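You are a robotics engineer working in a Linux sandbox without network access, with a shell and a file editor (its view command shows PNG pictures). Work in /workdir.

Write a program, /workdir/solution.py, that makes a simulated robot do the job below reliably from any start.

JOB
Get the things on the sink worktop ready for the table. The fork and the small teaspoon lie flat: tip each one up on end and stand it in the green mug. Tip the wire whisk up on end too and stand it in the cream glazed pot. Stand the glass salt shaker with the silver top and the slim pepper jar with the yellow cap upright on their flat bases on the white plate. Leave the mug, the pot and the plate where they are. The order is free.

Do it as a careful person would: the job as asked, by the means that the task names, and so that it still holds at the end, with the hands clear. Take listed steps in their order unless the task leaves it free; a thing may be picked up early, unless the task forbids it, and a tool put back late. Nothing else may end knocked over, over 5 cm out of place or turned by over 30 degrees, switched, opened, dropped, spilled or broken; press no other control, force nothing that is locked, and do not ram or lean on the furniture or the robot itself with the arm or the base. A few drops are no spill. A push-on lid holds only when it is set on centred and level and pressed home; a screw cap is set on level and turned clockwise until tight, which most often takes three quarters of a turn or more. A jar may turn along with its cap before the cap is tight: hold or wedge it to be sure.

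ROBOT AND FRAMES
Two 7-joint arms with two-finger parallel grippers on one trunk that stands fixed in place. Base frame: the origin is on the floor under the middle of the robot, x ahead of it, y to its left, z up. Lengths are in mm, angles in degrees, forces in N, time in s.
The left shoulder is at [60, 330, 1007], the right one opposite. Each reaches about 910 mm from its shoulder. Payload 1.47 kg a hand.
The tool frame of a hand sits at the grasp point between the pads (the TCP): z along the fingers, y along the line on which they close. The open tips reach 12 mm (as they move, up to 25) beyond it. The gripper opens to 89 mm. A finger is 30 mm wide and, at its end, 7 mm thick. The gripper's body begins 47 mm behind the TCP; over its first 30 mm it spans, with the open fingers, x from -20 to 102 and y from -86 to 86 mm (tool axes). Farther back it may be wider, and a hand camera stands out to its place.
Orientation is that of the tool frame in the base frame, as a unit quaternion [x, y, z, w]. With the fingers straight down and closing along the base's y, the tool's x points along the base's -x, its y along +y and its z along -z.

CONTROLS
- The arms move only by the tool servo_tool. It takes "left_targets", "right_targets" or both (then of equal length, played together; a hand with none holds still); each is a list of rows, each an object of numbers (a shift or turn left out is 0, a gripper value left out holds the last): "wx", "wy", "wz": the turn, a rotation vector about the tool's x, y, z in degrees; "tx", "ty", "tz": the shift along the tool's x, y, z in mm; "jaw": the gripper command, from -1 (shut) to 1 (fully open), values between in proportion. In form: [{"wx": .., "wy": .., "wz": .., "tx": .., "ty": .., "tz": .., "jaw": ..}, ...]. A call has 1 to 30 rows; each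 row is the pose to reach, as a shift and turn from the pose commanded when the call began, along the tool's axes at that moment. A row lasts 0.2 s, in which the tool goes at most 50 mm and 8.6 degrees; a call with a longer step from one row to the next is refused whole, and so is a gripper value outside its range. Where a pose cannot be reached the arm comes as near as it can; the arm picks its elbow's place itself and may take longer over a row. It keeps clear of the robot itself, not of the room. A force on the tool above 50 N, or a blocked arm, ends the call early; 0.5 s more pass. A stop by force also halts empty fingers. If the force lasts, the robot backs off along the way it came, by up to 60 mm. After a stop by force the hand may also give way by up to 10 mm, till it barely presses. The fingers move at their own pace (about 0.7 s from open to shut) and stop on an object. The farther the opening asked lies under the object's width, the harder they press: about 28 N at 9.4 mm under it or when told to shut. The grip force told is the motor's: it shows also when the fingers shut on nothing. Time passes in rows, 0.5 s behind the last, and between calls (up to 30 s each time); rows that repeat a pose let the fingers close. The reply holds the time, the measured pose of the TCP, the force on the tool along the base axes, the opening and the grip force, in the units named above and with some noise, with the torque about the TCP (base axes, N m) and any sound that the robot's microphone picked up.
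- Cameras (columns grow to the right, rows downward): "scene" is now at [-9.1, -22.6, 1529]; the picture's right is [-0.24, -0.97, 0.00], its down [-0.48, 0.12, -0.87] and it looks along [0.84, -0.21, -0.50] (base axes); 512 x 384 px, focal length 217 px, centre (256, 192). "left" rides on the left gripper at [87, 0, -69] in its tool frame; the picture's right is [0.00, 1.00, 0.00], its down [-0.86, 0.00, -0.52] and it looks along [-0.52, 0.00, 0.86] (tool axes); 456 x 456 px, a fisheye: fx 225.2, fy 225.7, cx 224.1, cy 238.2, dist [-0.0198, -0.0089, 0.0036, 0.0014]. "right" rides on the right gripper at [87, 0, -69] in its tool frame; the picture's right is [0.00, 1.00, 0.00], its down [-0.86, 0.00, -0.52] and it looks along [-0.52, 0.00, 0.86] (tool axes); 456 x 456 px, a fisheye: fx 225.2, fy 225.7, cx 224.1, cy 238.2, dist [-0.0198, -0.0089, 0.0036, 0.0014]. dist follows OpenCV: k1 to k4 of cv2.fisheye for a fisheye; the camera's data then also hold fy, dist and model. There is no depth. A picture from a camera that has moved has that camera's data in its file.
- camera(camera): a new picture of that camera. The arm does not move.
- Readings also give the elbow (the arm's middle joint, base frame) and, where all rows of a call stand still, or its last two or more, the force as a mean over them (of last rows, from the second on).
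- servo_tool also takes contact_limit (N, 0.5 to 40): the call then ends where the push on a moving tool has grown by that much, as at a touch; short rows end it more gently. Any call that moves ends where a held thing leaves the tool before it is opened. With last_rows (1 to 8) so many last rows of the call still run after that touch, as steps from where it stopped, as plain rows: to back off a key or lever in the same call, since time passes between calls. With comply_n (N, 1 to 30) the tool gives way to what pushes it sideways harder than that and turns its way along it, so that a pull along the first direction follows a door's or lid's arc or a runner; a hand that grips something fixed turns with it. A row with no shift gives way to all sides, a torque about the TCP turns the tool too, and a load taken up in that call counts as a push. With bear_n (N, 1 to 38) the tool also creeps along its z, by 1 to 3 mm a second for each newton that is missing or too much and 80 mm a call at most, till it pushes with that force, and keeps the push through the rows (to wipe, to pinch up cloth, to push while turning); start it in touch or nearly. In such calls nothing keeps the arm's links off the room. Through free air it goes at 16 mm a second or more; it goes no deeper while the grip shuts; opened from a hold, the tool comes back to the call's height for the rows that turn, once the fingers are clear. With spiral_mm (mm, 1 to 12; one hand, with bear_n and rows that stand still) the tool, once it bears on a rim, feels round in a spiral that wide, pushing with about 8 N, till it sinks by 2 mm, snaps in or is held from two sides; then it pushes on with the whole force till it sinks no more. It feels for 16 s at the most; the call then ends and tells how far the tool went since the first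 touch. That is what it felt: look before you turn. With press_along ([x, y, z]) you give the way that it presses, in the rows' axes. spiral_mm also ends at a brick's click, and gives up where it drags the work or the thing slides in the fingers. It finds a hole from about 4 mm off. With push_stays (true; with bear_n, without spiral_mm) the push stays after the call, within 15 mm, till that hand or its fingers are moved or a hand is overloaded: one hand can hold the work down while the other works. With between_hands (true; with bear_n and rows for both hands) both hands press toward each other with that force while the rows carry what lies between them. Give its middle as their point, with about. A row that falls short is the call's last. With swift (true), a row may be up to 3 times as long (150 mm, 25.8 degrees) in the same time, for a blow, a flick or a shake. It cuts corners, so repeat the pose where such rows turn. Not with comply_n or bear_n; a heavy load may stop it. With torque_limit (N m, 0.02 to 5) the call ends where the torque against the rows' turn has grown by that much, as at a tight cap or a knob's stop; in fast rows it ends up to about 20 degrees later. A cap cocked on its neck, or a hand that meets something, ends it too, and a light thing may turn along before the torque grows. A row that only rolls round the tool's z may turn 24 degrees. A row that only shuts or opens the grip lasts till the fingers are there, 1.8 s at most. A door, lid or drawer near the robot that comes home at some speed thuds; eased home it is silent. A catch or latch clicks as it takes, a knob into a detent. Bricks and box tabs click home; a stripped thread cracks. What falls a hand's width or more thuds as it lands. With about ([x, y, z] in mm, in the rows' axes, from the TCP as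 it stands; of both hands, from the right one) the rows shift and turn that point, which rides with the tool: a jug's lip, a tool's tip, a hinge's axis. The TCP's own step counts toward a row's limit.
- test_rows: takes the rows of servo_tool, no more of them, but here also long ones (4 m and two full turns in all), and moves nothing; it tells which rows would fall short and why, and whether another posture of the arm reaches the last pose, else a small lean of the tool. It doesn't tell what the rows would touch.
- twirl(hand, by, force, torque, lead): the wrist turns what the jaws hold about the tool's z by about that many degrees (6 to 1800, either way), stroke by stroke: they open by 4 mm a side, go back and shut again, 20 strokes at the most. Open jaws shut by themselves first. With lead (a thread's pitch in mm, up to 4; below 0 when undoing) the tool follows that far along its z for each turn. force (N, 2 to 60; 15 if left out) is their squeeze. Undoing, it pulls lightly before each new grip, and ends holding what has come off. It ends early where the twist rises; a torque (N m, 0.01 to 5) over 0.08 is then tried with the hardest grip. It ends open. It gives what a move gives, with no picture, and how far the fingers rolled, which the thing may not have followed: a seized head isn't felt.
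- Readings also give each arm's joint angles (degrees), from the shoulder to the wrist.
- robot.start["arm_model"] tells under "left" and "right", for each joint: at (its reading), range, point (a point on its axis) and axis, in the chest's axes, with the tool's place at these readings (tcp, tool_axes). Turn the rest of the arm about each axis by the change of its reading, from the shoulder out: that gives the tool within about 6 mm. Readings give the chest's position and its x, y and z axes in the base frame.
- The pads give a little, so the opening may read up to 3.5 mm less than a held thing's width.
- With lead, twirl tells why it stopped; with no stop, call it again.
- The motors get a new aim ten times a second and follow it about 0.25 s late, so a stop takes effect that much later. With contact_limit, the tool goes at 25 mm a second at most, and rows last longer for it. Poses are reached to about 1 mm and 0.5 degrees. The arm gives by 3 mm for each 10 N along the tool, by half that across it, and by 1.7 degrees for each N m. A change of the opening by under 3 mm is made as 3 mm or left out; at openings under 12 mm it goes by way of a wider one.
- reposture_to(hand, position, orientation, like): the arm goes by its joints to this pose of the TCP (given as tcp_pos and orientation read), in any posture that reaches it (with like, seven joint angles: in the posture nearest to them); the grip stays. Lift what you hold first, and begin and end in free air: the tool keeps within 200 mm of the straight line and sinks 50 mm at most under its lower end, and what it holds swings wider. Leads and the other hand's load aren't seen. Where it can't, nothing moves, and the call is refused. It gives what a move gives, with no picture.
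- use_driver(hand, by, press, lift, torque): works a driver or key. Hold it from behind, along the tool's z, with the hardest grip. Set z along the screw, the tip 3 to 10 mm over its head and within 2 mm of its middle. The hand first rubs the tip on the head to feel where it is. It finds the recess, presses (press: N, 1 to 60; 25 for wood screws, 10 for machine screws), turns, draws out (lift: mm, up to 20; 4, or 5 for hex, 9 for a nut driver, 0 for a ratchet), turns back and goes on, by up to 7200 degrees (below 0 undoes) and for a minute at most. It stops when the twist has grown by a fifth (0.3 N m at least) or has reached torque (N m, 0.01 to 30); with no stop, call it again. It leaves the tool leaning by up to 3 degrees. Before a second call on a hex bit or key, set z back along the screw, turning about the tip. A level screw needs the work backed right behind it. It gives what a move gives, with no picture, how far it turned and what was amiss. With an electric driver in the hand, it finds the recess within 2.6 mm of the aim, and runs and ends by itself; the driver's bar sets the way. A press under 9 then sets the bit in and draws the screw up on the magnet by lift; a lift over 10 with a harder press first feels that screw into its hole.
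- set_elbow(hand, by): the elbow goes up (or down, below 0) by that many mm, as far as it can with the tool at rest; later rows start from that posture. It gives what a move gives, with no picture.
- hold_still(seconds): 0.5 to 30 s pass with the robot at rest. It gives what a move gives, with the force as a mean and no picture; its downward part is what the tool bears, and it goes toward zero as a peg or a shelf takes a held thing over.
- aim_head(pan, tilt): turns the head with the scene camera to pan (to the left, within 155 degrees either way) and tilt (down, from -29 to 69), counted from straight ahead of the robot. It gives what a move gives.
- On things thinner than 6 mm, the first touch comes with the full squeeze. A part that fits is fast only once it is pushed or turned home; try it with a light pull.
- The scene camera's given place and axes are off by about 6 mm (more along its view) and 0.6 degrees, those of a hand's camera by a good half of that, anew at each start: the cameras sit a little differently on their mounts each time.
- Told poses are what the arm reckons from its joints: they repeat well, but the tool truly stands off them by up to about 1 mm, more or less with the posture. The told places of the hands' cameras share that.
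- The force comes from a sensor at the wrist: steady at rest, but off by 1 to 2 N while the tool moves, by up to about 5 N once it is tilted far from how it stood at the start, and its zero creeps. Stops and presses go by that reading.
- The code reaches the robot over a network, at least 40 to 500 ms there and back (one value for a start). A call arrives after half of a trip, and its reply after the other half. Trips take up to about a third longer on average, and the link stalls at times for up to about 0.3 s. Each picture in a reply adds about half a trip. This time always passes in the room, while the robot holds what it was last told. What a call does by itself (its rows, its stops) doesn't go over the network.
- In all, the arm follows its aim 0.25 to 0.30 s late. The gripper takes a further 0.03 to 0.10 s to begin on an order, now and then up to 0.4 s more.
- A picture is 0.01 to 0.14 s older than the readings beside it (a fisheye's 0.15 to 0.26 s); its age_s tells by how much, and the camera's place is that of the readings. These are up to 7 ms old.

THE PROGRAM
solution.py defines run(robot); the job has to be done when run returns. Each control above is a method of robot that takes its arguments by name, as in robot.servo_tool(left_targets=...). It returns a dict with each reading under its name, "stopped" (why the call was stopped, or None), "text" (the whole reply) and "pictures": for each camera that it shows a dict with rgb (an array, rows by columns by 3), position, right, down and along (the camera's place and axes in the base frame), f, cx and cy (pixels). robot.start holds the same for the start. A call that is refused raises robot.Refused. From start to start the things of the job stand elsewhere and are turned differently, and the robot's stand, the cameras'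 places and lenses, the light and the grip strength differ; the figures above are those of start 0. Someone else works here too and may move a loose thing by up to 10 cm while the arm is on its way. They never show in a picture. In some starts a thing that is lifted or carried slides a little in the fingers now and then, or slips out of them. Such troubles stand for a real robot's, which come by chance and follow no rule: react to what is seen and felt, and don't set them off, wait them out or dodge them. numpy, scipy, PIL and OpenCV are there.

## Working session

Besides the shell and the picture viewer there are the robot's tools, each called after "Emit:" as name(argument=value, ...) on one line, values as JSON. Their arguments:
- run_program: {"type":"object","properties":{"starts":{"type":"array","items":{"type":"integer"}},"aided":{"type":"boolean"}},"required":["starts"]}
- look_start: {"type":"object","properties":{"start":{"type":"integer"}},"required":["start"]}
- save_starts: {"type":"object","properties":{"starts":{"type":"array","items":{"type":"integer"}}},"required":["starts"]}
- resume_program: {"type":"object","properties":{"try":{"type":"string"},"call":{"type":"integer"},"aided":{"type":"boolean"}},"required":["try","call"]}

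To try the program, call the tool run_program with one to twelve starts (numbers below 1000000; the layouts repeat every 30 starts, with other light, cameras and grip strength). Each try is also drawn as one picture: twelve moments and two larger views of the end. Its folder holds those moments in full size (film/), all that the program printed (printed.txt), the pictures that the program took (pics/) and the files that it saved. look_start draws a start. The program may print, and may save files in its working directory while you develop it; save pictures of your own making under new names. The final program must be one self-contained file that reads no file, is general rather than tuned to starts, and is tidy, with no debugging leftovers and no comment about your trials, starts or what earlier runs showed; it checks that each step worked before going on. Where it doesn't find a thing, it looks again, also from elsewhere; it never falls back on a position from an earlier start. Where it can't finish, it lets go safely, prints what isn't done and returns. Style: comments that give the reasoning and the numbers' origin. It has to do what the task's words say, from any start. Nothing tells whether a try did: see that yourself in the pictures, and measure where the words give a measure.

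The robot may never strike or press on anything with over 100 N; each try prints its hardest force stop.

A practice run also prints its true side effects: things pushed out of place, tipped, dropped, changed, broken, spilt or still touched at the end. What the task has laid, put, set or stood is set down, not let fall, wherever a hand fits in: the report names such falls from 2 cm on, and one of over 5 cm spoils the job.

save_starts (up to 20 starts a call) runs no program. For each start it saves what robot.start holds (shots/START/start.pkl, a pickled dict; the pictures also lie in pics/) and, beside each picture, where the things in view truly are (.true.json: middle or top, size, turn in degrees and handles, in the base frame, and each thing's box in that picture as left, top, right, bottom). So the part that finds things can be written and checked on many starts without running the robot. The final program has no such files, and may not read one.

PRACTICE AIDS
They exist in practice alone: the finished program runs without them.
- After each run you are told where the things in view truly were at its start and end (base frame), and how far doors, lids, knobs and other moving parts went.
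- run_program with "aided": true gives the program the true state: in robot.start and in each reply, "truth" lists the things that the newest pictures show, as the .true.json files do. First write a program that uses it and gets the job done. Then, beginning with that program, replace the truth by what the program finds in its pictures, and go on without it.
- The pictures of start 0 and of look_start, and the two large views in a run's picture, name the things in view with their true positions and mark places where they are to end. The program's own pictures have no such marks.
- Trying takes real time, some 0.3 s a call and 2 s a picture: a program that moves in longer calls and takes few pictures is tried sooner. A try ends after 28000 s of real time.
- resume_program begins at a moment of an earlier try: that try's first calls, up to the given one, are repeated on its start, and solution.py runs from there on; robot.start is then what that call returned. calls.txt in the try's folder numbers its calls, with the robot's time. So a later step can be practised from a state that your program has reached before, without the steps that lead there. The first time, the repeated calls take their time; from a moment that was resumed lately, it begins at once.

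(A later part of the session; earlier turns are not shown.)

```bash
cd /workdir/src; cat 55_views.py 60_see.py 65_match.py
```

```text
# --------------------------------------------------------------------------- choosing views

CAMERA = np.array([87.0, 0, -69])    # a hand's camera in the tool frame
SIGHT = unit([-0.3, 0, 0.95])        # the middle of that part of its picture which the gripper leaves free
SLANT = np.radians(33)               # from the vertical; it keeps the glare of the steel out of a view


def viewpoints(scene, hand, start, point, distance, shunned, target):
    """(cost, posture), best first, from which a hand sees a point at about SLANT.

    Views from the directions of the `shunned` points count as poor ones. Only the things in `target` may be in the way.
    """
    yaw, tilt, reach = grid(compass(20), np.radians(np.arange(-87, 55, 10)), [1.0, 1.2, 1.5])
    rot = hand_turn(yaw, tilt)
    sight = rot @ SIGHT
    eyes = point - (distance * reach)[:, None] * sight
    tools = pose(eyes - rot @ CAMERA, rot)
    cost = ((np.arccos(-sight[:, 2]) - SLANT) / np.radians(22)) ** 2 + 3 * (reach - 1)
    for eye in shunned:
        cost += 2.5 * np.exp(-(1 - sight @ unit(point - eye)) / 0.1)
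    line = point + np.linspace(0.15, 1, 10)[:, None] * (eyes - point)[:, None]
    if POT in scene.vessels:
        cost += 0.1 * np.clip(20 - scene.room(hand, without=target).clearance(line, 0.0, top=False), 0, 40)
    body = scene.body(hand, OPEN)
    # The hand stays higher than a shaker, in case that one is not where it is believed to be.
    lowest = (carried(tools, body.hand[:, :3])[..., 2] - body.hand[:, 3]).min(1)
    cost += 100 * ((lowest < TOP + 115) | (body.hand_clearance(tools) < 20))
    live = np.flatnonzero(cost < min(cost.min() + 6, 100))
    index, q, awkward = good_postures(body, tools[live], keep=2, step=10.0)
    cost = cost[live[index]] + awkward + 0.2 * np.linalg.norm(q - start, axis=1)
    return [(cost[k], q[k]) for k in np.argsort(cost)[:4]]




# --------------------------------------------------------------------------- pictures

SIZE = 520        # pictures are redrawn in stereographic projection, which is quick to compute and keeps angles
FOCAL = 450.0     # twice the cameras' focal length keeps their resolution
BINS = 12         # edge directions
PIXELS = np.float32(np.dstack(np.indices((SIZE, SIZE))[::-1]))
PLANE = (PIXELS - SIZE / 2) / FOCAL
RAYS = unit(np.dstack([2 * PLANE, 1 - (PLANE ** 2).sum(-1)]))


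def blur(image, sigma):
    return cv2.GaussianBlur(image, (0, 0), sigma)


class View:
    """A picture with its camera's pose, reduced to its edges."""

    def __init__(self, picture, eye=None):
        self.eye = np.array(picture["position"], float) if eye is None else eye
        self.axes = np.array([picture["right"], picture["down"], picture["along"]], float)
        angle = np.arccos(RAYS[..., 2])
        if picture.get("model") == "fisheye":
            radius = angle * np.polyval([*picture["dist"][::-1], 1], angle ** 2)
        else:
            radius = np.tan(np.minimum(angle, 1.3))
        source = unit(PLANE) * radius[..., None] * [picture["f"], picture.get("fy", picture["f"])]
        source = np.float32(source + [picture["cx"], picture["cy"]])
        self.rgb = cv2.remap(np.float32(picture["rgb"]), source, None, cv2.INTER_CUBIC, borderMode=cv2.BORDER_REPLICATE)
        # The fisheye's round field ends at about 63 degrees.
        self.free = (angle < 1.07) & (source > 0).all(-1) & (source < np.array(picture["rgb"].shape[1::-1]) - 1).all(-1)
        self._evidence = {}

    def hide_balls(self, centres, radii):
        to = centres - self.eye
        limit = np.cos(np.arcsin(np.minimum(radii / np.linalg.norm(to, axis=1), 1)))
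        self.free &= (np.float32(RAYS) @ np.float32(self.axes @ unit(to).T) < limit).all(-1)

    def hide_gripper(self, tool, width):
        """Leaves out the hand's own fingers, and all that lies behind the front edge of the gripper's body."""
        fingers = hand_balls(width)[len(BODY_BALLS):]
        self.hide_balls(carried(tool, fingers[:, :3]), fingers[:, 3] + 3)
        edge = carried(tool, np.array([[31.0, 0, -46]]))[0]
        self.free &= RAYS @ self.axes @ np.cross(tool[:3, 1], edge - self.eye) > 0

    def project(self, points):
        d = (np.float32(points) - np.float32(self.eye)) @ np.float32(self.axes.T)
        scale = FOCAL / (np.sqrt(np.einsum("...i,...i", d, d)) + d[..., 2] + 1e-3)
        return d[..., :2] * scale[..., None] + SIZE / 2

    def at_height(self, z):
        """Where each pixel's ray comes down to a height; rays that do not go down end far away."""
        rays = RAYS @ self.axes
        return self.eye + rays * (z - self.eye[2]) / np.minimum(rays[..., 2:], -1e-3)

    @cached_property
    def edges(self):
        """The crests of the colour gradient, as a strength from 0 to 1 for each direction."""
        smooth = blur(self.rgb, 0.8)
        gx, gy = (cv2.Sobel(smooth, cv2.CV_32F, *order, scale=1 / 8) for order in ((1, 0), (0, 1)))
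        a, b = blur((gx * gx - gy * gy).mean(-1), 0.7), blur((2 * gx * gy).mean(-1), 0.7)
        slope, normal = np.sqrt(np.hypot(a, b)), np.arctan2(b, a) / 2
        step = np.dstack([np.cos(normal), np.sin(normal)])
        beside = [cv2.remap(slope, PIXELS + k * step, None, cv2.INTER_LINEAR) for k in (1, -1, 3, -3)]
        # Blurred reflections in the worktop are steep too, but have no crest that stands out.
        height = (slope >= np.maximum(*beside[:2])) * np.maximum(slope - np.minimum(*beside[2:]), 0)
        grain = np.percentile(slope[self.free & (smooth.min(-1) < 250)], 25)
        strength = self.free * height ** 4 / (height ** 4 + (2 * grain + 0.6) ** 4)
        off = normal[..., None] + np.pi / 2 - np.float32(np.arange(BINS) * np.pi / BINS)
        return np.float16(strength[..., None] * np.exp(-(np.sin(off) / 0.33) ** 2))

    def sample(self, image, points):
        """An image's values where points appear; 0 where they are out of sight."""
        column, row = np.moveaxis(np.clip(self.project(points) + 0.5, 0, SIZE - 1).astype(np.int32), -1, 0)
        return image[row, column] * self.free[row, column]

    @cached_property
    def yellow(self):
        """The fence's brown has far less green in it than the jar's cap, and the floor far more blue."""
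        red, green, blue = np.moveaxis(blur(self.rgb, 1.0) + 8, -1, 0)
        return ramp((green / red - 0.68) / 0.12) * ramp(((green - blue) / green - 0.33) / 0.17)

    def evidence(self, sigma):
        """For each pixel and direction, what speaks for an outline passing there, give or take sigma pixels."""
        level = max(round(2 * np.log2(sigma)), 0)
        if level not in self._evidence:
            sigma = 2 ** (level / 2)
            # A blurred line peaks at 0.4 / sigma.
            near = np.minimum(blur(np.float32(self.edges), sigma) * 3 * sigma, 1)
            # An edge counts for little where such edges are all about, and a missing one where glare hides it.
            small = cv2.resize(near, None, fx=0.25, fy=0.25, interpolation=cv2.INTER_AREA)
            clutter = cv2.resize(blur(small, 3 + sigma), (SIZE, SIZE))
            glare = blur(np.float32(self.rgb.min(-1) > 244), 2)[..., None]
            self._evidence[level] = np.float16(near * (1 - clutter) - 0.3 * (1 - 0.7 * glare))
        return self._evidence[level]


# --------------------------------------------------------------------------- matching outlines

class Outline:
    """The lines along which a picture should show a thing's edges, as strokes of rows; a row begins with x, y, z."""

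    fine = 2.0     # mm by which an edge may lie off its place: about the error of the outlines and of a camera's mount
    sure = 0.13    # a mean evidence that chance does not reach: it stays under 0.1, and a true fit has 0.15 to 0.6

    def __init__(self, strokes, middle, radius):
        self.strokes, self.middle, self.radius = [np.array(stroke, float) for stroke in strokes], middle, radius

    def rows(self, spacing):
        """Evenly spaced rows, and which of them are joined to the next."""
        rows, joined = [], []
        for stroke in self.strokes:
            at = np.r_[0, np.cumsum(np.linalg.norm(np.diff(stroke[:, :3], axis=0), axis=1))]
            t = np.linspace(0, at[-1], int(at[-1] / spacing + 2.5))
            rows.append(np.stack([np.interp(t, at, column) for column in stroke.T], -1))
            joined.append(t < t[-1])
        return np.float32(np.vstack(rows)), np.flatnonzero(np.concatenate(joined))

    def trace(self, rows, frames, eye):
        """Where the rows lie for each frame, and which of them show from the eye."""
        return carried(frames, rows), np.ones((len(frames), len(rows)), bool)


class Flat(Outline):
    """Cutlery shows both its edges and the end of its handle; a fork also the gaps between its tines."""

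    def __init__(self, item, tines=None):
        x, width = item.profile[:, 0], item.profile[:, 1:2]
        edges = [item.centre_line(x) + share * width * EY for share in (1, -1, 0.35, -0.35)]
        strokes = edges[:2] + [[edges[0][0], edges[1][0]]] + [edge[x >= tines] for edge in edges[2:] if tines]
        super().__init__(strokes, item.centre_line(0), np.ptp(item.ends) / 2)


class Round(Outline):
    """A solid of revolution, by (height, radius) along an axis from its foot.

    It shows the flanks of its walls, the near half of `rings`, the far side of rings `inside` it, and
    the whole of a ring round a face that looks at the camera: `tops` look up the axis, `bases` down.
    """

    def __init__(self, walls, rings=(), tops=(), bases=(), inside=(), item=None):
        self.foot, self.up = (np.zeros(3), EZ) if item is None else (item.foot, item.up)
        strokes = []
        for face, span, circles in ((0, 180, rings), (1, 180, tops), (-1, 180, bases), (1, 80, inside)):
            angle = np.radians(180 + np.linspace(-span, span, 41))
            for height, radius in circles:     # a row is x, y, z, radius, slope, flank, face
                strokes.append(np.c_[heading(angle) * radius + height * EZ, np.tile([radius, 0, 0, face], (41, 1))])
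        for wall in walls:
            for (z0, r0), (z1, r1) in zip(wall[:-1], wall[1:]):
                slope = (r1 - r0) / (z1 - z0)
                strokes += [[(0, 0, z0, r0, slope, flank, 0), (0, 0, z1, r1, slope, flank, 0)] for flank in (1, -1)]
        height, radius = np.vstack(strokes).max(0)[2:4]
        super().__init__(strokes, self.foot + self.up * height / 2, np.hypot(height / 2, radius))

    def trace(self, rows, frames, eye):
        x, y, z, radius, slope, flank, face = rows.T
        foot, up = carried(frames, np.float32(self.foot[None])), (frames[:, :3, :3] @ np.float32(self.up))[:, None]
        height = ((eye - foot) * up).sum(-1)
        out = eye - foot - height[..., None] * up
        far = np.linalg.norm(out, axis=-1) + 1e-3
        out = out / far[..., None]
        # The cosine of the angle round the axis at which the wall turns away from the camera.
        limit = (radius + slope * (height - z)) / far
        cos = np.clip(limit, -1, 1)
        x, y = np.where(flank, radius * cos, x), np.where(flank, radius * flank * np.sqrt(1 - cos * cos), y)
        shown = np.where(flank, np.abs(limit) < 1, (x > limit * radius) | (face * (height - z) > 0))
        return foot + np.stack([x, y, z + 0 * x], -1) @ np.concatenate([out, np.cross(up, out), up], 1), shown


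# Each line is where edges gather when many pictures of the thing are laid over each other.
OUTLINES = {
    MUG: Round([[(0, 38.5), (65, 39.5), (78, 42)]], rings=[(2, 38)], tops=[(80, 43), (80, 39)]),
    POT: Round([[(0, 75), (95, 98), (180, 100)], [(190, 107), (212, 107)]], rings=[(3, 74), (215, 93)],
               tops=[(211, 107)], inside=[(186, 88)]),
    PLATE: Round([], tops=[(19.5, 100)]),
    SPOON: Flat(SPOON),
    FORK: Flat(FORK, tines=50),
    WHISK: Round([[(7, 13), (25, 24), (50, 27), (75, 24), (105, 17), (135, 8), (163, 4)], [(164, 10.3), (278, 10.3)]],
                 rings=[(164, 10.3)], tops=[(278, 10.3)], item=WHISK),
    SALT: Round([[(0, 18), (30, 18), (50, 16), (78, 16)]], rings=[(50, 16), (66, 15.5)], tops=[(77, 15.5)],
                bases=[(0, 18)], item=SALT),
    PEPPER: Round([[(3, 21.3), (72, 21.3)], [(85, 19), (103, 19)]], rings=[(71, 20.5), (85, 19.3)], tops=[(103, 18.3)],
                  bases=[(3, 20)], item=PEPPER),
}
STRAP = np.array([(44, 0, 66), (55, 0, 70), (67, 0, 64), (72, 0, 50), (66, 0, 35), (55, 0, 27), (43, 0, 22)])
MUG_HANDLE = Outline([STRAP + 5.5 * EY, STRAP - 5.5 * EY], STRAP.mean(0), 30)
# The pot's edges are rounded and faint; in return, so long an outline hardly fits by chance.
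OUTLINES[POT].fine, OUTLINES[POT].sure = 4.0, 0.09


def match(view, free, outline, frames, tolerance):
    """For each frame: the evidence summed along the outline, its length in sight, and its whole length (pixels)."""
    rows, joined = outline.rows(2.5 * tolerance + 2)
    frames, eye = np.float32(frames), np.float32(view.eye)
    middles = carried(frames, np.float32(outline.middle[None]))[:, 0]
    distance = np.linalg.norm(middles - eye, axis=1)
    off_centre = np.linalg.norm(view.project(middles) - SIZE / 2, axis=1)
    live = np.flatnonzero(off_centre < SIZE / 2 + 0.3 * FOCAL * outline.radius / distance)
    sums = np.zeros((3, len(frames)))
    if len(live) == 0:
        return sums
    evidence = view.evidence(tolerance * FOCAL / 2 / np.percentile(distance[live], 30)).ravel()
    for part in np.array_split(live, len(live) * len(rows) // 60000 + 1):
        points, shown = outline.trace(rows, frames[part], eye)
        pixels = view.project(points)
        a, step = pixels[:, joined], pixels[:, joined + 1] - pixels[:, joined]
        column, row = np.moveaxis(np.clip(a + step / 2 + 0.5, 0, SIZE - 1).astype(np.int32), -1, 0)
        direction = (np.arctan2(step[..., 1], step[..., 0]) * (BINS / np.pi) + (2 * BINS + 0.5)).astype(np.int32) % BINS
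        length = np.sqrt(step[..., 0] ** 2 + step[..., 1] ** 2) * (shown[:, joined] & shown[:, joined + 1])
        index = row * SIZE + column
        seen = length * free.ravel()[index]
        sums[:, part] = (seen * evidence[index * BINS + direction]).sum(1), seen.sum(1), length.sum(1)
    return sums


def climb(score, values, steps, rounds):
    """Moves each row of parameters uphill, by ever smaller steps."""
    moves = np.stack(grid(*[(0, -1, 1)] * len(steps)), -1)
    moves = moves[np.abs(moves).sum(1) <= 3 - (len(steps) > 3)] * steps
    for _ in range(rounds):
        trials = values[:, None] + moves
        scores = score(trials.reshape(-1, len(steps))).reshape(len(values), -1)
        values, moves = trials[np.arange(len(values)), scores.argmax(1)], moves / 1.6
    return values, scores.max(1)


def search(score, values, steps, coarse, fine):
    """The best few distinct parameters, from a grid with these steps; score takes parameters and a tolerance."""
    steps, scores, parts = np.array(steps, float), np.empty(len(values)), len(values) // 15000 + 1
    for k in range(parts):     # in parts, to save memory
        scores[k::parts] = score(values[k::parts], coarse)
    values = values[np.argsort(-scores)[:200]]
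    values, scores = climb(lambda v: score(v, (coarse + fine) / 2), values, steps / 2, 2)
    best = []
    for row in values[np.argsort(-scores)]:
        if len(best) < 8 and all(np.abs((row - other) / steps).max() > 0.7 for other in best):
            best.append(row)
    values, scores = climb(lambda v: score(v, fine), np.array(best), steps / 3, 3)
    return values[np.argsort(-scores)]
```

```bash
cd /workdir/src; cat 70_find.py
```

```text
# --------------------------------------------------------------------------- finding things

# The edge of a wide open finger against the room, in the tool frame, as the hand's own camera sees it.
FINGER = np.array([(15.7, 53, -25), (15.7, 51.5, 10), (15.7, 44.5, 10.5), (-14.3, 44, 10.7), (-12, 44, -27)])


def find_mount(picture, tool):
    """Where a hand's camera really sits, which may be 10 mm off its told place. The open fingers show it to 1 mm."""
    view, fingers = View(picture), Outline([FINGER, FINGER * [1, -1, 1]], np.zeros(3), 60)

    def score(offsets, tolerance):
        evidence, _, whole = match(view, view.free, fingers, shifted(tool, -offsets @ tool[:3, :3].T), tolerance)
        return evidence / whole

    best = search(score, np.stack(grid(*[np.arange(-14, 15, 2.0)] * 3), -1), (2, 2, 2), 1.5, 0.6)[:1]
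    told = (np.array(picture["position"]) - tool[:3, 3]) @ tool[:3, :3]
    return told + best[0] * (score(best, 0.6)[0] > 0.25)     # a true fit has about 0.4


def find_worktop(views, near=None):
    """The worktop's frame, from its three free edges: the steel is paler than all that lies beyond them."""
    along, across = np.arange(20, 1100, 40.0), np.arange(15, DEPTH, 20.0)
    edge = np.vstack([np.c_[0 * along, along], np.c_[0 * along + DEPTH, along], np.c_[across, 0 * across]])
    inward = np.repeat([EX, -EX, EY], [len(along), len(along), len(across)], 0)
    edge = np.c_[edge, 0 * edge[:, 0]] - [DEPTH / 2, FREE_LENGTH / 2, 0]
    pale = [np.log(blur(view.rgb, 0.7).min(-1).clip(0) + 20) for view in views]

    def score(values, tolerance):
        frames, total = np.float32(lying(values[:, :2], values[:, 2])), 0
        for view, image in zip(views, pale):
            inner, outer = (view.sample(image, carried(frames, np.float32(edge + side * tolerance * inward)))
                            for side in (1, -1))
            total = total + (np.tanh((inner - outer) / 0.4) * (inner * outer > 0)).mean(-1)
        return total

    if near is None:    # the robot stands about square to it, with the middle of the free part in reach
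        yaws = np.radians(np.add.outer([0, 90, 180, 270], [-3, 0, 3])).ravel()
        values = np.stack(grid(np.arange(450, 950, 20.0), np.arange(-450, 450, 20.0), yaws), -1)
    else:
        middle = carried(near, np.array([[DEPTH / 2, FREE_LENGTH / 2, 0]]))[0]
        values = np.array([[middle[0], middle[1], np.arctan2(near[1, 0], near[0, 0])]])
    best = search(score, values, (20, 20, 0.05), 20, 7 if near is None else 4)[0]
    frame = lying(best[:2], best[2]) @ pose([-DEPTH / 2, -FREE_LENGTH / 2, 0], np.eye(3))
    return frame, score(best[None], 7)[0] / len(views)


def open_area(view, known):
    """The part of a view that the `known` things leave free."""
    covered = np.zeros((SIZE, SIZE), np.uint8)
    for thing, frame in known.items():
        outline = OUTLINES[thing]
        to = carried(frame, outline.middle[None])[0] - view.eye
        if unit(to) @ view.axes[2] < 0.2:
            continue
        if thing in VESSELS:
            pieces = outline.trace(outline.rows(10)[0], np.float32(frame[None]), np.float32(view.eye))[0]
        else:
            rings = carried(frame, thing.skin()).reshape(40, -1, 3)
            pieces = [rings[k:k + 4].reshape(-1, 3) for k in range(0, 39, 3)]
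        for piece in pieces:
            hull = cv2.convexHull(np.int32(view.project(piece).round()))
            cv2.polylines(covered, [hull], True, 1, int(6 * FOCAL / np.linalg.norm(to)) + 3)    # 6 mm to each side
            if thing is not PLATE:     # things may be on the plate or in front of it
                cv2.fillConvexPoly(covered, hull, 1)
    return view.free & (covered == 0)


class Rating:
    """How well a view shows a thing in given frames, leaving out what the `known` things cover."""

    def __init__(self, scene, thing, view, known):
        self.thing, self.view = thing, view
        ground = view.at_height(TOP)
        # The worktop's own edge would pass for a handle or a flank. It is known to 6 mm and two thirds of a degree.
        error = 6 + 0.012 * np.linalg.norm(ground - view.eye, axis=-1).clip(0, 900)
        inside = Room(scene.worktop).on_top(ground) / error
        free = open_area(view, known)
        self.free = {False: free & (inside > 1), True: free & (np.abs(inside) > 1)}     # by whether the thing stands

    def __call__(self, frames, tolerance):
        """The mean evidence along the outline, and the share of the outline that is in sight."""
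        thing, view = self.thing, self.view
        evidence, seen, whole = match(view, self.free[is_upright(thing, frames[0])], OUTLINES[thing], frames, tolerance)
        if thing in (SALT, PEPPER):
            yellow = view.sample(view.yellow, carried(frames, thing.centre_line([thing.ends[0] + 8])))[:, 0]
            evidence = evidence + seen * (0.15 * (yellow - 0.6) if thing is PEPPER else -0.3 * yellow)
        if thing not in VESSELS:     # any straight edge passes for one side of a handle, so more has to be in sight
            evidence = evidence * ramp((seen / np.maximum(whole, 1) - 0.3) / 0.25)
        # An outline of few pixels says less, since it fits by chance more easily.
        return np.array([evidence, seen]) / np.maximum(whole, 250)


def resting(scene, thing, posture, values):
    """Frames on the worktop or the plate, from rows of x, y and, for a thing that lies, its yaw."""
    xy = values[:, :2]
    if is_upright(thing, posture):
        return lying(xy, 0.0, TOP if thing in VESSELS else scene.ground(xy)[:, None]) @ posture
    # It may lie across the plate's rim, on the two points to either side of its middle that hold it highest.
    x, (a, b) = np.linspace(*thing.ends, 12, dtype=np.float32), grid(range(6), range(6, 12))
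    ground = np.float32(scene.ground(xy[:, None] + x[:, None] * heading(values[:, 2:])[..., :2]))
    slope = (ground[:, b] - ground[:, a]) / (x[b] - x[a])
    z = ground[:, a] - slope * x[a]
    slope = np.take_along_axis(slope, z.argmax(1)[:, None], 1)[:, 0]
    return lying(xy, values[:, 2], z.max(1)[:, None]) @ pose(np.zeros(3), turn(EY, -np.arctan(slope))) @ posture


def values_of(thing, frame):
    level = frame @ np.linalg.inv(posture_of(thing, frame))
    return level[:2, 3] if is_upright(thing, frame) else np.r_[level[:2, 3], np.arctan2(level[1, 0], level[0, 0])]


class Fit:
    """A thing fitted to each view by itself, within about 10 mm: the cameras' mounts are off, each in its own way."""

    def __init__(self, scene, ratings, frame):
        thing, fits, rated = ratings[0].thing, [], []
        fine, posture, values = OUTLINES[thing].fine, posture_of(thing, frame), values_of(thing, frame)
        for rating in ratings:
            fit = climb(lambda v: rating(resting(scene, thing, posture, v), fine)[0], values[None],
                        np.array([4, 4, 0.04])[:len(values)], 4)[0]
            fits.append(fit[0])
            rated.append(rating(resting(scene, thing, posture, fit), fine)[:, 0])
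        scores, seen = np.array(rated).T
        distances = [np.linalg.norm(rating.view.eye - frame[:3, 3]) for rating in ratings]
        fitted = np.average(fits, 0, np.maximum(scores, 1e-3) ** 2 / np.square(distances))
        self.frame, self.halfway = resting(scene, thing, posture, np.array([fitted, (fitted + values) / 2]))
        self.total, self.quality, self.seen = scores.sum(), scores.max(), seen.max()

    def is_bare(self):
        """Most of the outline's place is in sight, and nothing shows there."""
        return self.seen > 0.7 and self.quality < 0


def seek(scene, ratings, around=None):
    """The best fit of a thing at rest: anywhere, or as far `around` a frame as someone may have moved it."""
    thing, span = ratings[0].thing, np.arange(4, 700, 9.0)
    spots = scene.spot(*grid(span, span))
    spots = spots[Room(scene.worktop).on_top(spots) > 0, :2]
    if around is not None:
        spots = spots[np.argsort(np.linalg.norm(spots - around[:2, 3], axis=1))[:700]]     # a circle of 135 mm
    index, yaw = grid(np.arange(len(spots)), compass(9))

    def best_in(posture):
        def score(values, tolerance):
            return sum(rating(resting(scene, thing, posture, values), tolerance)[0] for rating in ratings)

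        values = spots if is_upright(thing, posture) else np.c_[spots[index], yaw]
        found = search(score, values, (9, 9, 0.16)[:values.shape[1]], 5.5, OUTLINES[thing].fine)
        return max((Fit(scene, ratings, frame) for frame in resting(scene, thing, posture, found[:5])),
                   key=lambda fit: fit.total)

    fit = best_in(thing.postures[0])
    others = thing.postures[1:]
    if thing not in scene.handled:     # it rests in the usual way, or at worst it has fallen or turned over
        others = others[:1] if fit.quality < OUTLINES[thing].sure else []
    return max([fit, *map(best_in, others)], key=lambda fit: fit.total)


def rate(scene, thing, views):
    """A small thing's outline also fits part of a large one, but not the other way round; so those are left out."""
    known = {other: scene.frame_of(other) for other in BY_SIZE[:BY_SIZE.index(thing)] if scene.sightings[other]}
    return [Rating(scene, thing, view, known) for view in views]


def update(scene, thing, views, margin=0.03):
    """Brings a thing's place up to date; another place has to fit better than the believed one by `margin`."""
    ratings = rate(scene, thing, views)
    old, count, sure = scene.frame_of(thing), scene.sightings[thing], OUTLINES[thing].sure
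    if count == 0:
        fit = seek(scene, ratings)
        if fit.quality > sure:
            scene.note(thing, fit.frame, 1)
        return
    stay, fit = Fit(scene, ratings, old), seek(scene, ratings, old)
    # Seen along its length, cutlery looks much the same face up and face down.
    margin += 0.03 * (posture_of(thing, fit.frame) is not posture_of(thing, old))
    if fit.quality > sure and fit.total > stay.total + margin:
        scene.note(thing, fit.frame, count + 1 if stray(thing, fit.frame, old) < 15 else 1)
    elif stay.quality > sure / 2:     # at one given place, chance fits far worse than in a whole search
        scene.note(thing, stay.halfway, count + 1)
    elif stay.is_bare() or count == 1:     # a single sighting that is not borne out counts for nothing
        scene.sightings[thing] = 0
    if thing is MUG and scene.sightings[MUG] > count:
        frames = scene.frame_of(MUG) @ pose(np.zeros(3), turn(EZ, compass(3)))
        for view in views:
            evidence, _, whole = match(view, open_area(view, {MUG: frames[0]}), MUG_HANDLE, frames, 2.5)
            scene.handle += evidence / np.maximum(whole, 1)


def observe(scene, view, wanted, margin=0.03):
    """Updates the wanted thing. Others that should be in plain sight but are not become doubtful."""
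    for thing in BY_SIZE:
        if thing is wanted:
            update(scene, thing, [view], margin)
        elif scene.sightings[thing] > 1 and (thing not in scene.placed or thing.stands):
            frame = scene.frame_of(thing)
            to = frame[:3, 3] - view.eye
            # From farther off or flatter, the mount's error shifts a thing by more than a fit makes up for.
            if np.linalg.norm(to) < 400 and unit(to)[2] < -0.65:
                if Fit(scene, rate(scene, thing, [view]), frame).is_bare():
                    scene.sightings[thing] = 1


def has_moved(scene, vessel, views):
    """Whether the views clearly show a vessel elsewhere; that place is then noted."""
    ratings, old = rate(scene, vessel, views), scene.frame_of(vessel)
    stay, fit = Fit(scene, ratings, old), seek(scene, ratings, old)
    # A camera's axes are off by up to 0.9 degrees; from afar and at a slant, that comes to 35 mm along the worktop.
    angle = min(np.linalg.norm(unit(fit.frame[:3, 3] - view.eye) - unit(old[:3, 3] - view.eye)) for view in views)
    apart = angle > np.radians(1.1) and stray(vessel, fit.frame, old) > 28
    # So few pixels make a poor fit, but where the vessel no longer stands the fit is poorer by 0.05 to 0.3.
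    moved = apart and fit.total > max(1.5 * stay.total, stay.total + 0.04, 0)
    if moved:
        scene.note(vessel, fit.frame, 1)
    return moved


def pot_is_filled(xy, view):
    """The empty pot is an even brown inside. The whisk mirrors that, but here and there also the greenish rim."""
    mouth = view.free
    for height, radius in ((POT.rim, 81), (TOP + 186, 77)):     # 11 mm inside both ends of the rim's inner face
        mouth = mouth & (np.linalg.norm(view.at_height(height)[..., :2] - xy, axis=-1) < radius)
    red, green, _ = (blur(view.rgb, 1.0) + 8)[mouth].T
    # The wall's own green share varies by up to 0.07; the whisk raises it further in 1 to 15 % of the mouth.
    return mouth.sum() > 2000 and np.mean(green / red > np.median(green / red) + 0.085) > 0.003


class Sunk(Outline):
    """The outline of a piece of cutlery without the part that the mug's wall hides."""

    def __init__(self, item, xy):
        self.vessel, self.xy, self.whole = item.vessel, np.float32(xy), OUTLINES[item]
        super().__init__(self.whole.strokes, self.whole.middle, self.whole.radius)

    def trace(self, rows, frames, eye):
        points, shown = self.whole.trace(rows, frames, eye)
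        below = self.vessel.rim - points[..., 2]
        crossing = points[..., :2] + (below / (eye[2] - points[..., 2]))[..., None] * (eye[:2] - points[..., :2])
        return points, shown & ((below < 0) | (np.linalg.norm(crossing - self.xy, axis=-1) < self.vessel.inner - 4))


def leaning(item, xy, values):
    """Frames of a utensil that rests against its vessel's rim.

    A row gives the direction of that place on the rim, how far the foot is set back from the middle,
    aside and off the floor, and the turn about its own length.
    """
    vessel, (toward, back, aside, up, roll) = item.vessel, values.T
    foot = apply(turn(EZ, toward), np.c_[-back, aside, vessel.floor + up])
    line = unit(vessel.inner * heading(toward) + vessel.rim * EZ - foot)
    rot = turn(EZ, np.arctan2(line[:, 1], line[:, 0])) @ turn(EY, np.arccos(line[:, 2])) @ erect(item, roll)
    return pose(foot + np.r_[xy, 0] - apply(rot, item.foot), rot)


def seek_inside(scene, item, views, known):
    """The best frame for a utensil in its vessel, and the mean evidence for it in the views."""
    xy, size = scene.vessels[item.vessel], item.vessel.inner
    outline, free = Sunk(item, xy), [open_area(view, known) for view in views]

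    def score(values, tolerance):
        sums = [match(view, area, outline, leaning(item, xy, values), tolerance) for view, area in zip(views, free)]
        each = [evidence / np.maximum(whole, 150) for evidence, _, whole in sums]
        # A line of the floor or the sink may fit in one view, but hardly in all.
        return (np.mean(each, 0) + np.min(each, 0)) / 2

    values = np.stack(grid(compass(6), size * np.linspace(-0.5, 0.7, 7),
                           size * np.linspace(-0.5, 0.5, 5), [-4, 10], np.arange(6) * np.pi / 3), -1)
    best = search(score, values, (0.1, size / 4, size / 4, 12, 1), 5, 2.5)[:1]
    return leaning(item, xy, best)[0], score(best, 2.5)[0]
```

```bash
cd /workdir/src; cat 80_job.py; cat ../dev/verdict.py ../dev/build.py
```

```text
# --------------------------------------------------------------------------- moving about and looking

class Scout:
    """Moves the empty hands, one at a time, and keeps the scene up to date."""

    def __init__(self, rig):
        self.rig = rig
        self.scene = Scene(self.worktop(), rig.arms)
        self.busy = None      # the hand that is away from its parking place
        self.eyes = {thing: [] for thing in BY_SIZE}     # from where each thing has been looked at
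        self.unfound = set()

    def worktop(self):
        views = [self.rig.view(camera, picture) for camera, picture in self.rig.now["pictures"].items()]
        for pan in (0, -35, 35, None):
            frame, contrast = find_worktop(views)
            if contrast > 0.2:      # half of what its edges show in plain view
                return frame
            if pan is not None:
                self.rig.robot.aim_head(pan=pan, tilt=40)
                views = [*views[-2:], self.rig.view("scene")]
        raise Setback("the worktop is not to be seen")

    def go(self, hand, goal, width=OPEN):
        """Takes one arm to a posture, with the other one parked."""
        if self.busy not in (None, hand):
            self.park(self.busy)
        self.busy = hand
        self.move(hand, goal, width)

    def move(self, hand, goal, width):
        rig = self.rig
        if rig.width(hand) > width + 5:
            rig.jaws(hand, width)
        body = self.scene.body(hand, rig.width(hand), other=rig.joints(other_hand(hand)))
        way = find_route(body, rig.joints(hand), goal)
        if way is None:
            raise Setback(f"no clear way for the {hand} arm")
        rig.travel(hand, body, way)
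        if rig.width(hand) < width - 5:
            rig.jaws(hand, width)

    def park(self, hand):
        self.move(hand, self.scene.parked[hand], OPEN)
        self.busy = None

    def withdraw(self, hand, released=None):
        """Lifts the hand out from among the things as far as the arm can; from a `released` one it also draws back."""
        rig, tool = self.rig, self.rig.tool(hand)
        body = self.scene.body(hand, rig.width(hand), without=[released])
        for length in (1.5 * HOVER, HOVER, HOVER / 2, HOVER / 4):
            for way in (unit(EZ - tool[:3, 2]), EZ) if released else (EZ,):
                line = shifted(tool, np.linspace(0, length, 6)[:, None] * way)
                gap = body.hand_clearance(line, touching=True)
                free = way is EZ or gap.min() > min(gap[0] - 1, CLEAR)
                if free and body.can_follow(rig.joints(hand), line[-1]) is not None:
                    rig.line(hand, line[-1])
                    return

    def look(self, point, distance, shunned=(), target=()):
        """A view of a point from whichever hand sees it best, or None."""
        choices = []
        for hand in HANDS:
            found = viewpoints(self.scene, hand, self.rig.joints(hand), point, distance, shunned, target)
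            choices += [(cost + 0.7 * (hand != self.busy), hand, q) for cost, q in found]
        for _, hand, q in sorted(choices, key=lambda choice: choice[0]):
            try:
                self.go(hand, q)
                return self.rig.view(hand)
            except Setback as setback:
                print(setback)
        return None

    def survey(self):
        """Four views that cover the free part of the worktop, the left ones first."""
        scene = self.scene
        spots = scene.spot([150, 150, 460, 460], [160, 460, 460, 160])
        spots = spots[np.argsort(-spots[:, 1].round(-2), kind="stable")]
        views = [view for spot in spots if (view := self.look(spot, 360))]
        if not views:
            raise Setback("no view of the worktop is to be had")
        scene.worktop = find_worktop(views, scene.worktop)[0]
        for thing in BY_SIZE:
            update(scene, thing, views)

    def look_for(self, thing, point, distance, memory):
        """Looks at a point from another side than the last `memory` views that were taken for this thing."""
        if view := self.look(point, distance, self.eyes[thing][-memory:], [thing]):
            self.eyes[thing].append(view.eye)
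            observe(self.scene, view, thing)

    def confirm(self, thing):
        """Looks at a thing's believed place, from a new side each time, until two views agree."""
        scene, outline, misses = self.scene, OUTLINES[thing], 0
        for _ in range(5):
            if scene.frame_of(thing) is None or scene.sightings[thing] >= 2 or misses == 2:
                break
            self.look_for(thing, carried(scene.frame_of(thing), outline.middle[None])[0], 170 + outline.radius, 4)
            misses += scene.sightings[thing] == 0
        return scene.sightings[thing] >= 2

    def locate(self, thing, most=9):
        """Makes sure of a thing's place, if need be by going over the worktop from close by, in `most` of 9 views."""
        scene = self.scene
        spots = scene.spot(*grid([110, 310, 510], [110, 310, 510]))
        # A thing is sought round its last place; one not yet seen, among the other loose things.
        frames = [*scene.items.values(), scene.worktop] if scene.frame_of(thing) is None else [scene.frame_of(thing)]
        near = np.median(frames, 0)[:3, 3]
        found = self.confirm(thing)
        for spot in spots[np.argsort(np.linalg.norm(spots - near, axis=1))[:most]]:
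            if found:
                break
            self.look_for(thing, spot, 270, 10)
            found = scene.sightings[thing] > 0 and self.confirm(thing)
        self.unfound = self.unfound - {thing} if found else self.unfound | {thing}
        return found

    def look_inside(self, item):
        """Looks into a utensil's vessel from two sides, and from two more if that does not show it there."""
        scene, vessel, eyes = self.scene, item.vessel, self.eyes[item.vessel]
        inside = [other for other in BY_SIZE if other in scene.placed and other.vessel is vessel]
        for _ in range(2):
            views = []
            for _ in range(2):
                if view := self.look(np.r_[scene.vessels[vessel], vessel.rim], 260, eyes[-2:], [vessel, *inside]):
                    views.append(view)
                    eyes.append(view.eye)
            if len(views) < 2:
                continue
            update(scene, vessel, views)
            if vessel is MUG:
                known = {}
                for other in inside:
                    frame, evidence = seek_inside(scene, other, views, known)
                    if evidence > 0.11:     # chance seldom passes 0.1
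                        known[other] = frame
                        scene.note(other, frame, 2)
            elif all(pot_is_filled(scene.vessels[POT], view) for view in views):
                scene.sightings[item] = 2
            if scene.sightings[item] >= 2:
                return True
        return False


# --------------------------------------------------------------------------- the job

EMPTY = 1.2     # shut jaws read 0; a teaspoon that has rolled onto its edge still reads 2 mm
TRIES = 10      # for each thing


class Job:
    def __init__(self, rig):
        self.rig, self.scout = rig, Scout(rig)
        self.scene = self.scout.scene
        self.tries = dict.fromkeys(ITEMS, 0)
        self.failures = dict.fromkeys(ITEMS, 0)     # since the last move that went as planned

    def look_again(self, item, hand, margin):
        """Takes a picture on the way to a thing; if that or one beside it is not where it was, the try ends."""
        scene, before = self.scene, dict(self.scene.sightings)
        observe(scene, self.rig.view(hand), item, margin)
        for thing in BY_SIZE:
            if scene.sightings[thing] < 2 <= before[thing]:
                raise Setback(f"the {thing.name} is not where it was")

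    def aim(self, item, plan):
        """Hovers over the thing and looks again; returns its frame and the way that carries it to over its place."""
        rig, scene, hand, visit = self.rig, self.scene, plan.hand, plan.take
        self.scout.go(hand, visit.q, plan.grips.opening)
        for width in (OPEN, 70.0):     # wide open, the fingers hide less
            if width > rig.width(hand) + 5 and scene.body(hand, width).hand_clearance(visit.above) > 5:
                rig.jaws(hand, width)
        self.look_again(item, hand, 0.03)
        frame = scene.items[item]
        if is_upright(item, frame):
            frame = shifted(visit.frame, foot_of(item, frame) - foot_of(item, visit.frame))
        tool = frame @ plan.grip
        if visit.body.hand_clearance(tool, touching=True) < 0:
            raise Setback(f"there is no room for this grip on the {item.name}")
        q = visit.body.can_follow(rig.joints(hand), shifted(tool, HOVER * EZ), tool)
        carry = None if q is None else plan_carry(scene, item, plan.grip, frame, q, plan.put)
        if carry is None:
            raise Setback(f"the arm cannot carry the {item.name} from this posture")
        return frame, carry[1]

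    def take(self, item, plan, tool):
        """Comes down round the thing and shuts the hand on it."""
        rig, hand, grips = self.rig, plan.hand, plan.grips
        rig.jaws(hand, grips.opening)
        rig.line(hand, shifted(tool, HOVER * EZ))
        # A shaker topples under less force than can be felt, so the eye checks on it all the way down.
        for height in (50, 25, 0) if item.stands else (0 if item.round else 7,):
            if rig.line(hand, shifted(tool, height * EZ), touch=6):
                raise Setback(f"the fingers met something over the {item.name}")
            if height == 7:     # a flat handle is pinched with the tips just off the worktop, which is found by touch
                rig.line(hand, shifted(tool, -4 * EZ), step=2, touch=4)
                rig.line(hand, shifted(rig.tool(hand), -0.7 * EZ))
            self.look_again(item, hand, 0.06)
        rig.jaws(hand, 0)
        if not max(EMPTY, 0.8 * grips.thick * item.round) < rig.width(hand) < grips.thick + 5:
            rig.jaws(hand, grips.opening)
            raise Setback(f"the fingers did not get the {item.name}")

    def carry(self, item, plan, way):
        """Takes the held thing along the way. Returns the poses passed, and by how much they were raised."""
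        rig, hand = self.rig, plan.hand
        rows = as_rows([rig.tool(hand), *way], CARRY_STEP)
        feet = foot_of(item, rows @ np.linalg.inv(plan.grip))
        # A shaker that has slid down in the fingers would drag the plate along. Its neck is thinner, which
        # shows in the opening; so near the plate the opening is read after every row.
        near = np.linalg.norm(feet[:, :2] - self.scene.vessels.get(PLATE, np.inf), axis=1) < PLATE.outer + 50
        held, raised, done = rig.width(hand), 0.0, 0
        for end in [*np.flatnonzero(near[:-1] & item.stands) + 1, len(rows)]:
            if rig.glide(hand, shifted(rows[done:end], raised * EZ), step=CARRY_STEP + 1):
                apart = np.linalg.norm(rows[done:end, :3, 3] - rig.tool(hand)[:3, 3], axis=1)
                return shifted(rows[:done + np.argmin(apart)], raised * EZ), None
            done = end
            if item.stands and not raised and abs(rig.width(hand) - held) > 1.2:
                raised = min(feet[:end, 2].max() - TOP, 35)     # 35 mm down, the fingers are at the cap's end
                rig.line(hand, shifted(rig.tool(hand), raised * EZ))
        return shifted(rows, raised * EZ), raised

    def is_there(self, vessel):
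        """Whether a vessel still stands in its place. The held thing may hide it, but the idle hand sees it too."""
        if vessel is not None and has_moved(self.scene, vessel, [self.rig.view(hand) for hand in HANDS]):
            print(f"the {vessel.name} has been moved")
            return False
        return True

    def lower(self, item, plan, raised):
        """Lowers the held thing into its place; False if it meets something on the way."""
        rig, hand, goal = self.rig, plan.hand, plan.put.tool
        by_touch = item.stands or plan.vessel is None
        stopped = rig.line(hand, shifted(goal, 10 * by_touch * EZ), touch=4)
        if by_touch and not stopped:
            rig.line(hand, shifted(goal, -10 * EZ), step=2, touch=3)
        # A fork may come down on the teaspoon's bowl, 20 mm over the floor; any higher, it could topple out.
        return rig.tool(hand)[2, 3] - goal[2, 3] < raised + 22

    def let_go(self, hand):
        """Lowers the held thing where it is until it rests, and opens."""
        tool = self.rig.tool(hand)
        self.rig.line(hand, shifted(tool, (TOP - tool[2, 3]) * EZ), touch=4)
        self.rig.jaws(hand, self.rig.width(hand) + 2 * NARROW)

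    def bring_back(self, item, plan, tools):
        """Takes the held thing along these poses, higher where something now stands in the way, and sets it down."""
        frames = tools @ np.linalg.inv(plan.grip)
        frames = lifted(self.scene.terrain(item), item, plan.grip, frames, frames[:, 2, 3])
        self.rig.glide(plan.hand, frames @ plan.grip, step=CARRY_STEP)
        if self.rig.width(plan.hand) > EMPTY:
            self.let_go(plan.hand)

    def transfer(self, item, plan):
        """Carries out a plan and tells whether that worked. The thing's new place has yet to be checked."""
        rig, scene, hand, visit = self.rig, self.scene, plan.hand, plan.put
        frame, way = self.aim(item, plan)
        scene.handled.add(item)
        try:
            self.take(item, plan, frame @ plan.grip)
        except Setback:
            scene.sightings[item] = min(scene.sightings[item], 1)
            self.scout.withdraw(hand)
            raise
        passed, raised = self.carry(item, plan, way)
        arrived = (raised is not None and self.is_there(plan.vessel) and self.lower(item, plan, raised)
                   and self.is_there(plan.vessel))
        if rig.width(hand) <= EMPTY:
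            print(f"the {item.name} slipped out")
        elif not arrived:
            print(f"the {item.name} is taken back")
            self.bring_back(item, plan, np.array([*passed[::-1], shifted(frame @ plan.grip, (raised or 0) * EZ)]))
        held, done = rig.tool(hand) @ np.linalg.inv(plan.grip), arrived and rig.width(hand) > EMPTY
        xy = carried(held, item.balls[:, :3]).mean(0)[:2]
        if done:
            rig.jaws(hand, plan.grips.release)
            rig.line(hand, shifted(rig.tool(hand), visit.away[:3, 3] - visit.tool[:3, 3]), step=10)
        self.scout.withdraw(hand, item if arrived else None)
        for other in scene.placed:     # what was there before may have been knocked
            if other.vessel is plan.vessel:
                scene.sightings[other] = 1
        if done and plan.vessel in (MUG, POT):
            scene.placed.add(item)
            scene.note(item, visit.frame, 1)
        else:
            scene.note(item, standing(item, xy) if item.stands else lying(xy, np.arctan2(held[1, 0], held[0, 0])), 0)
        return done

    def check(self, item):
        """Finds out whether a utensil that has been handled stands in its vessel or lies on the worktop."""
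        scene, scout, frame = self.scene, self.scout, self.scene.items[item]
        was_put = item in scene.placed
        if was_put:
            if scout.look_inside(item):
                return
            scene.placed.discard(item)
            scene.note(item, lying(frame[:2, 3], 0.0), 0)
        # One that toppled out lies near the vessel. One that slipped may lie anywhere, or it may have fallen in;
        # that is looked for last, as the sign of it is the less certain one.
        if scout.locate(item, 4 if was_put else 9):
            return
        scene.placed.add(item)
        scene.note(item, frame if was_put else places_for(item, scene)[0][0], 1)
        if scout.look_inside(item):
            return
        if was_put:
            print(f"Not sure: the {item.name} was let go in the {item.vessel.name}, but is not to be made out there.")
            scene.sightings[item] = 2
        else:
            scene.placed.discard(item)
            scene.note(item, frame, 0)

    def take_stock(self):
        """Makes sure of every place that is in doubt, and of which shakers stand on the plate's flat middle."""
        scene = self.scene
        for thing in BY_SIZE * 2:     # the views for one thing may cast doubt on another
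            if scene.sightings[thing] < 2 and (thing in scene.placed or thing not in self.scout.unfound):
                if thing in scene.handled and not thing.stands:
                    self.check(thing)
                else:
                    self.scout.locate(thing)
        for item in (SALT, PEPPER):
            scene.placed.discard(item)
            if scene.sightings[item] >= 2 and is_upright(item, scene.items[item]):
                # 42 mm out, the base's edge is 5 mm up the plate's slope, which tilts it by 2 degrees.
                if np.linalg.norm(foot_of(item, scene.items[item])[:2] - scene.vessels.get(PLATE, np.inf)) < 42:
                    scene.placed.add(item)

    def handle(self, item):
        scene = self.scene
        scene.sightings[item.vessel] = min(scene.sightings[item.vessel], 1)     # it is looked at anew before each use
        for thing in (item.vessel, item):
            if not self.scout.locate(thing):
                self.tries[item] += TRIES // 2
                raise Setback(f"the {thing.name} is not to be seen")
        # After a failed try, chance has a say in grip and place, so that the same try is not repeated.
        scene.whim = 0.5 * self.failures[item]
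        self.failures[item] += 1
        plan = plan_move(scene, item)
        if plan is None:
            self.tries[item] += 1
            raise Setback(f"there is no way to move the {item.name}")
        if self.transfer(item, plan):
            self.failures[item] = 0

    def do(self):
        for hand in HANDS[::-1]:
            self.scout.park(hand)
        self.scout.survey()
        self.take_stock()
        while left := [item for item in ITEMS if item not in self.scene.placed and self.tries[item] < TRIES]:
            item = min(left, key=lambda item: self.tries[item] // 2)     # after two tries the others come first
            self.tries[item] += 1
            try:
                self.handle(item)
            except Setback as setback:
                print(setback)
            self.take_stock()

    def finish(self):
        """Leaves both hands empty and clear."""
        hand = self.scout.busy
        if hand is not None:
            if self.rig.now[hand + "_finger_force"] > 5:
                self.let_go(hand)
                self.scout.withdraw(hand)
            self.scout.park(hand)


def run(robot):
    job = None
    try:
        job = Job(Rig(robot))
        try:
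            job.do()
        finally:
            job.finish()
    except (Setback, robot.Refused) as trouble:
        print(trouble)
    for item in ITEMS:
        if job is None or item not in job.scene.placed:
            print(f"Not done: the {item.name} does not stand {'on' if item.stands else 'in'} the {item.vessel.name}.")
import pickle,glob,re,sys,numpy as np
for r in sorted(glob.glob('/workdir/runs/%s*/log.pkl'%sys.argv[1])):
    st,L=pickle.load(open(r,'rb')); T={};F={}
    for p in L:
        for t in p['truth']:
            if 'centre' in t or t['name']=='side plate' and 'top' in t: T[t['name']]=t; F.setdefault(t['name'],t)
    c=lambda n:np.array(T[n]['centre'],float)
    out=[]
    for n,v,lim,z0,z1 in(('teaspoon','enamel mug',50,955,990),('fork','enamel mug',62,978,1015),('whisk','glazed plant pot',60,1025,1065)):
        d=np.linalg.norm((c(n)-c(v))[:2]); out.append('%s %.0f/%.0f%s'%(n[:2],d,c(n)[2],'' if d<lim and z0<c(n)[2]<z1 else ' ???'))
    txt=open(r[:-7]+'full.txt').read()
    print(r.split('/')[-2],*out,'relays',txt.count('RELAY'),'tries',txt.count('\n== '),'pics',len(L),'BAD',txt.count('BAD'),'DOUBT',txt.count('DOUBT'),'SWING',txt.count('SWING'))
import sys,lib
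src=lib.source(sys.argv[1])
for f in sys.argv[2:]+(['guard.py'] if sys.argv[2:] else []): src+=open('/workdir/dev/'+f).read()
open('/workdir/solution.py','w').write(src)
compile(src,'solution.py','exec')
import os,runpy,dis,builtins,types
os.chdir('/tmp'); out=sys.stdout; g=runpy.run_path('/workdir/solution.py'); sys.stdout=out
def names(c):
    for i in dis.get_instructions(c):
        if i.opname=='LOAD_GLOBAL': yield i.argval
    for k in c.co_consts:
        if isinstance(k,types.CodeType): yield from names(k)
print('undefined:',{n for n in names(compile(src,'s','exec')) if n not in g and not hasattr(builtins,n)})
```

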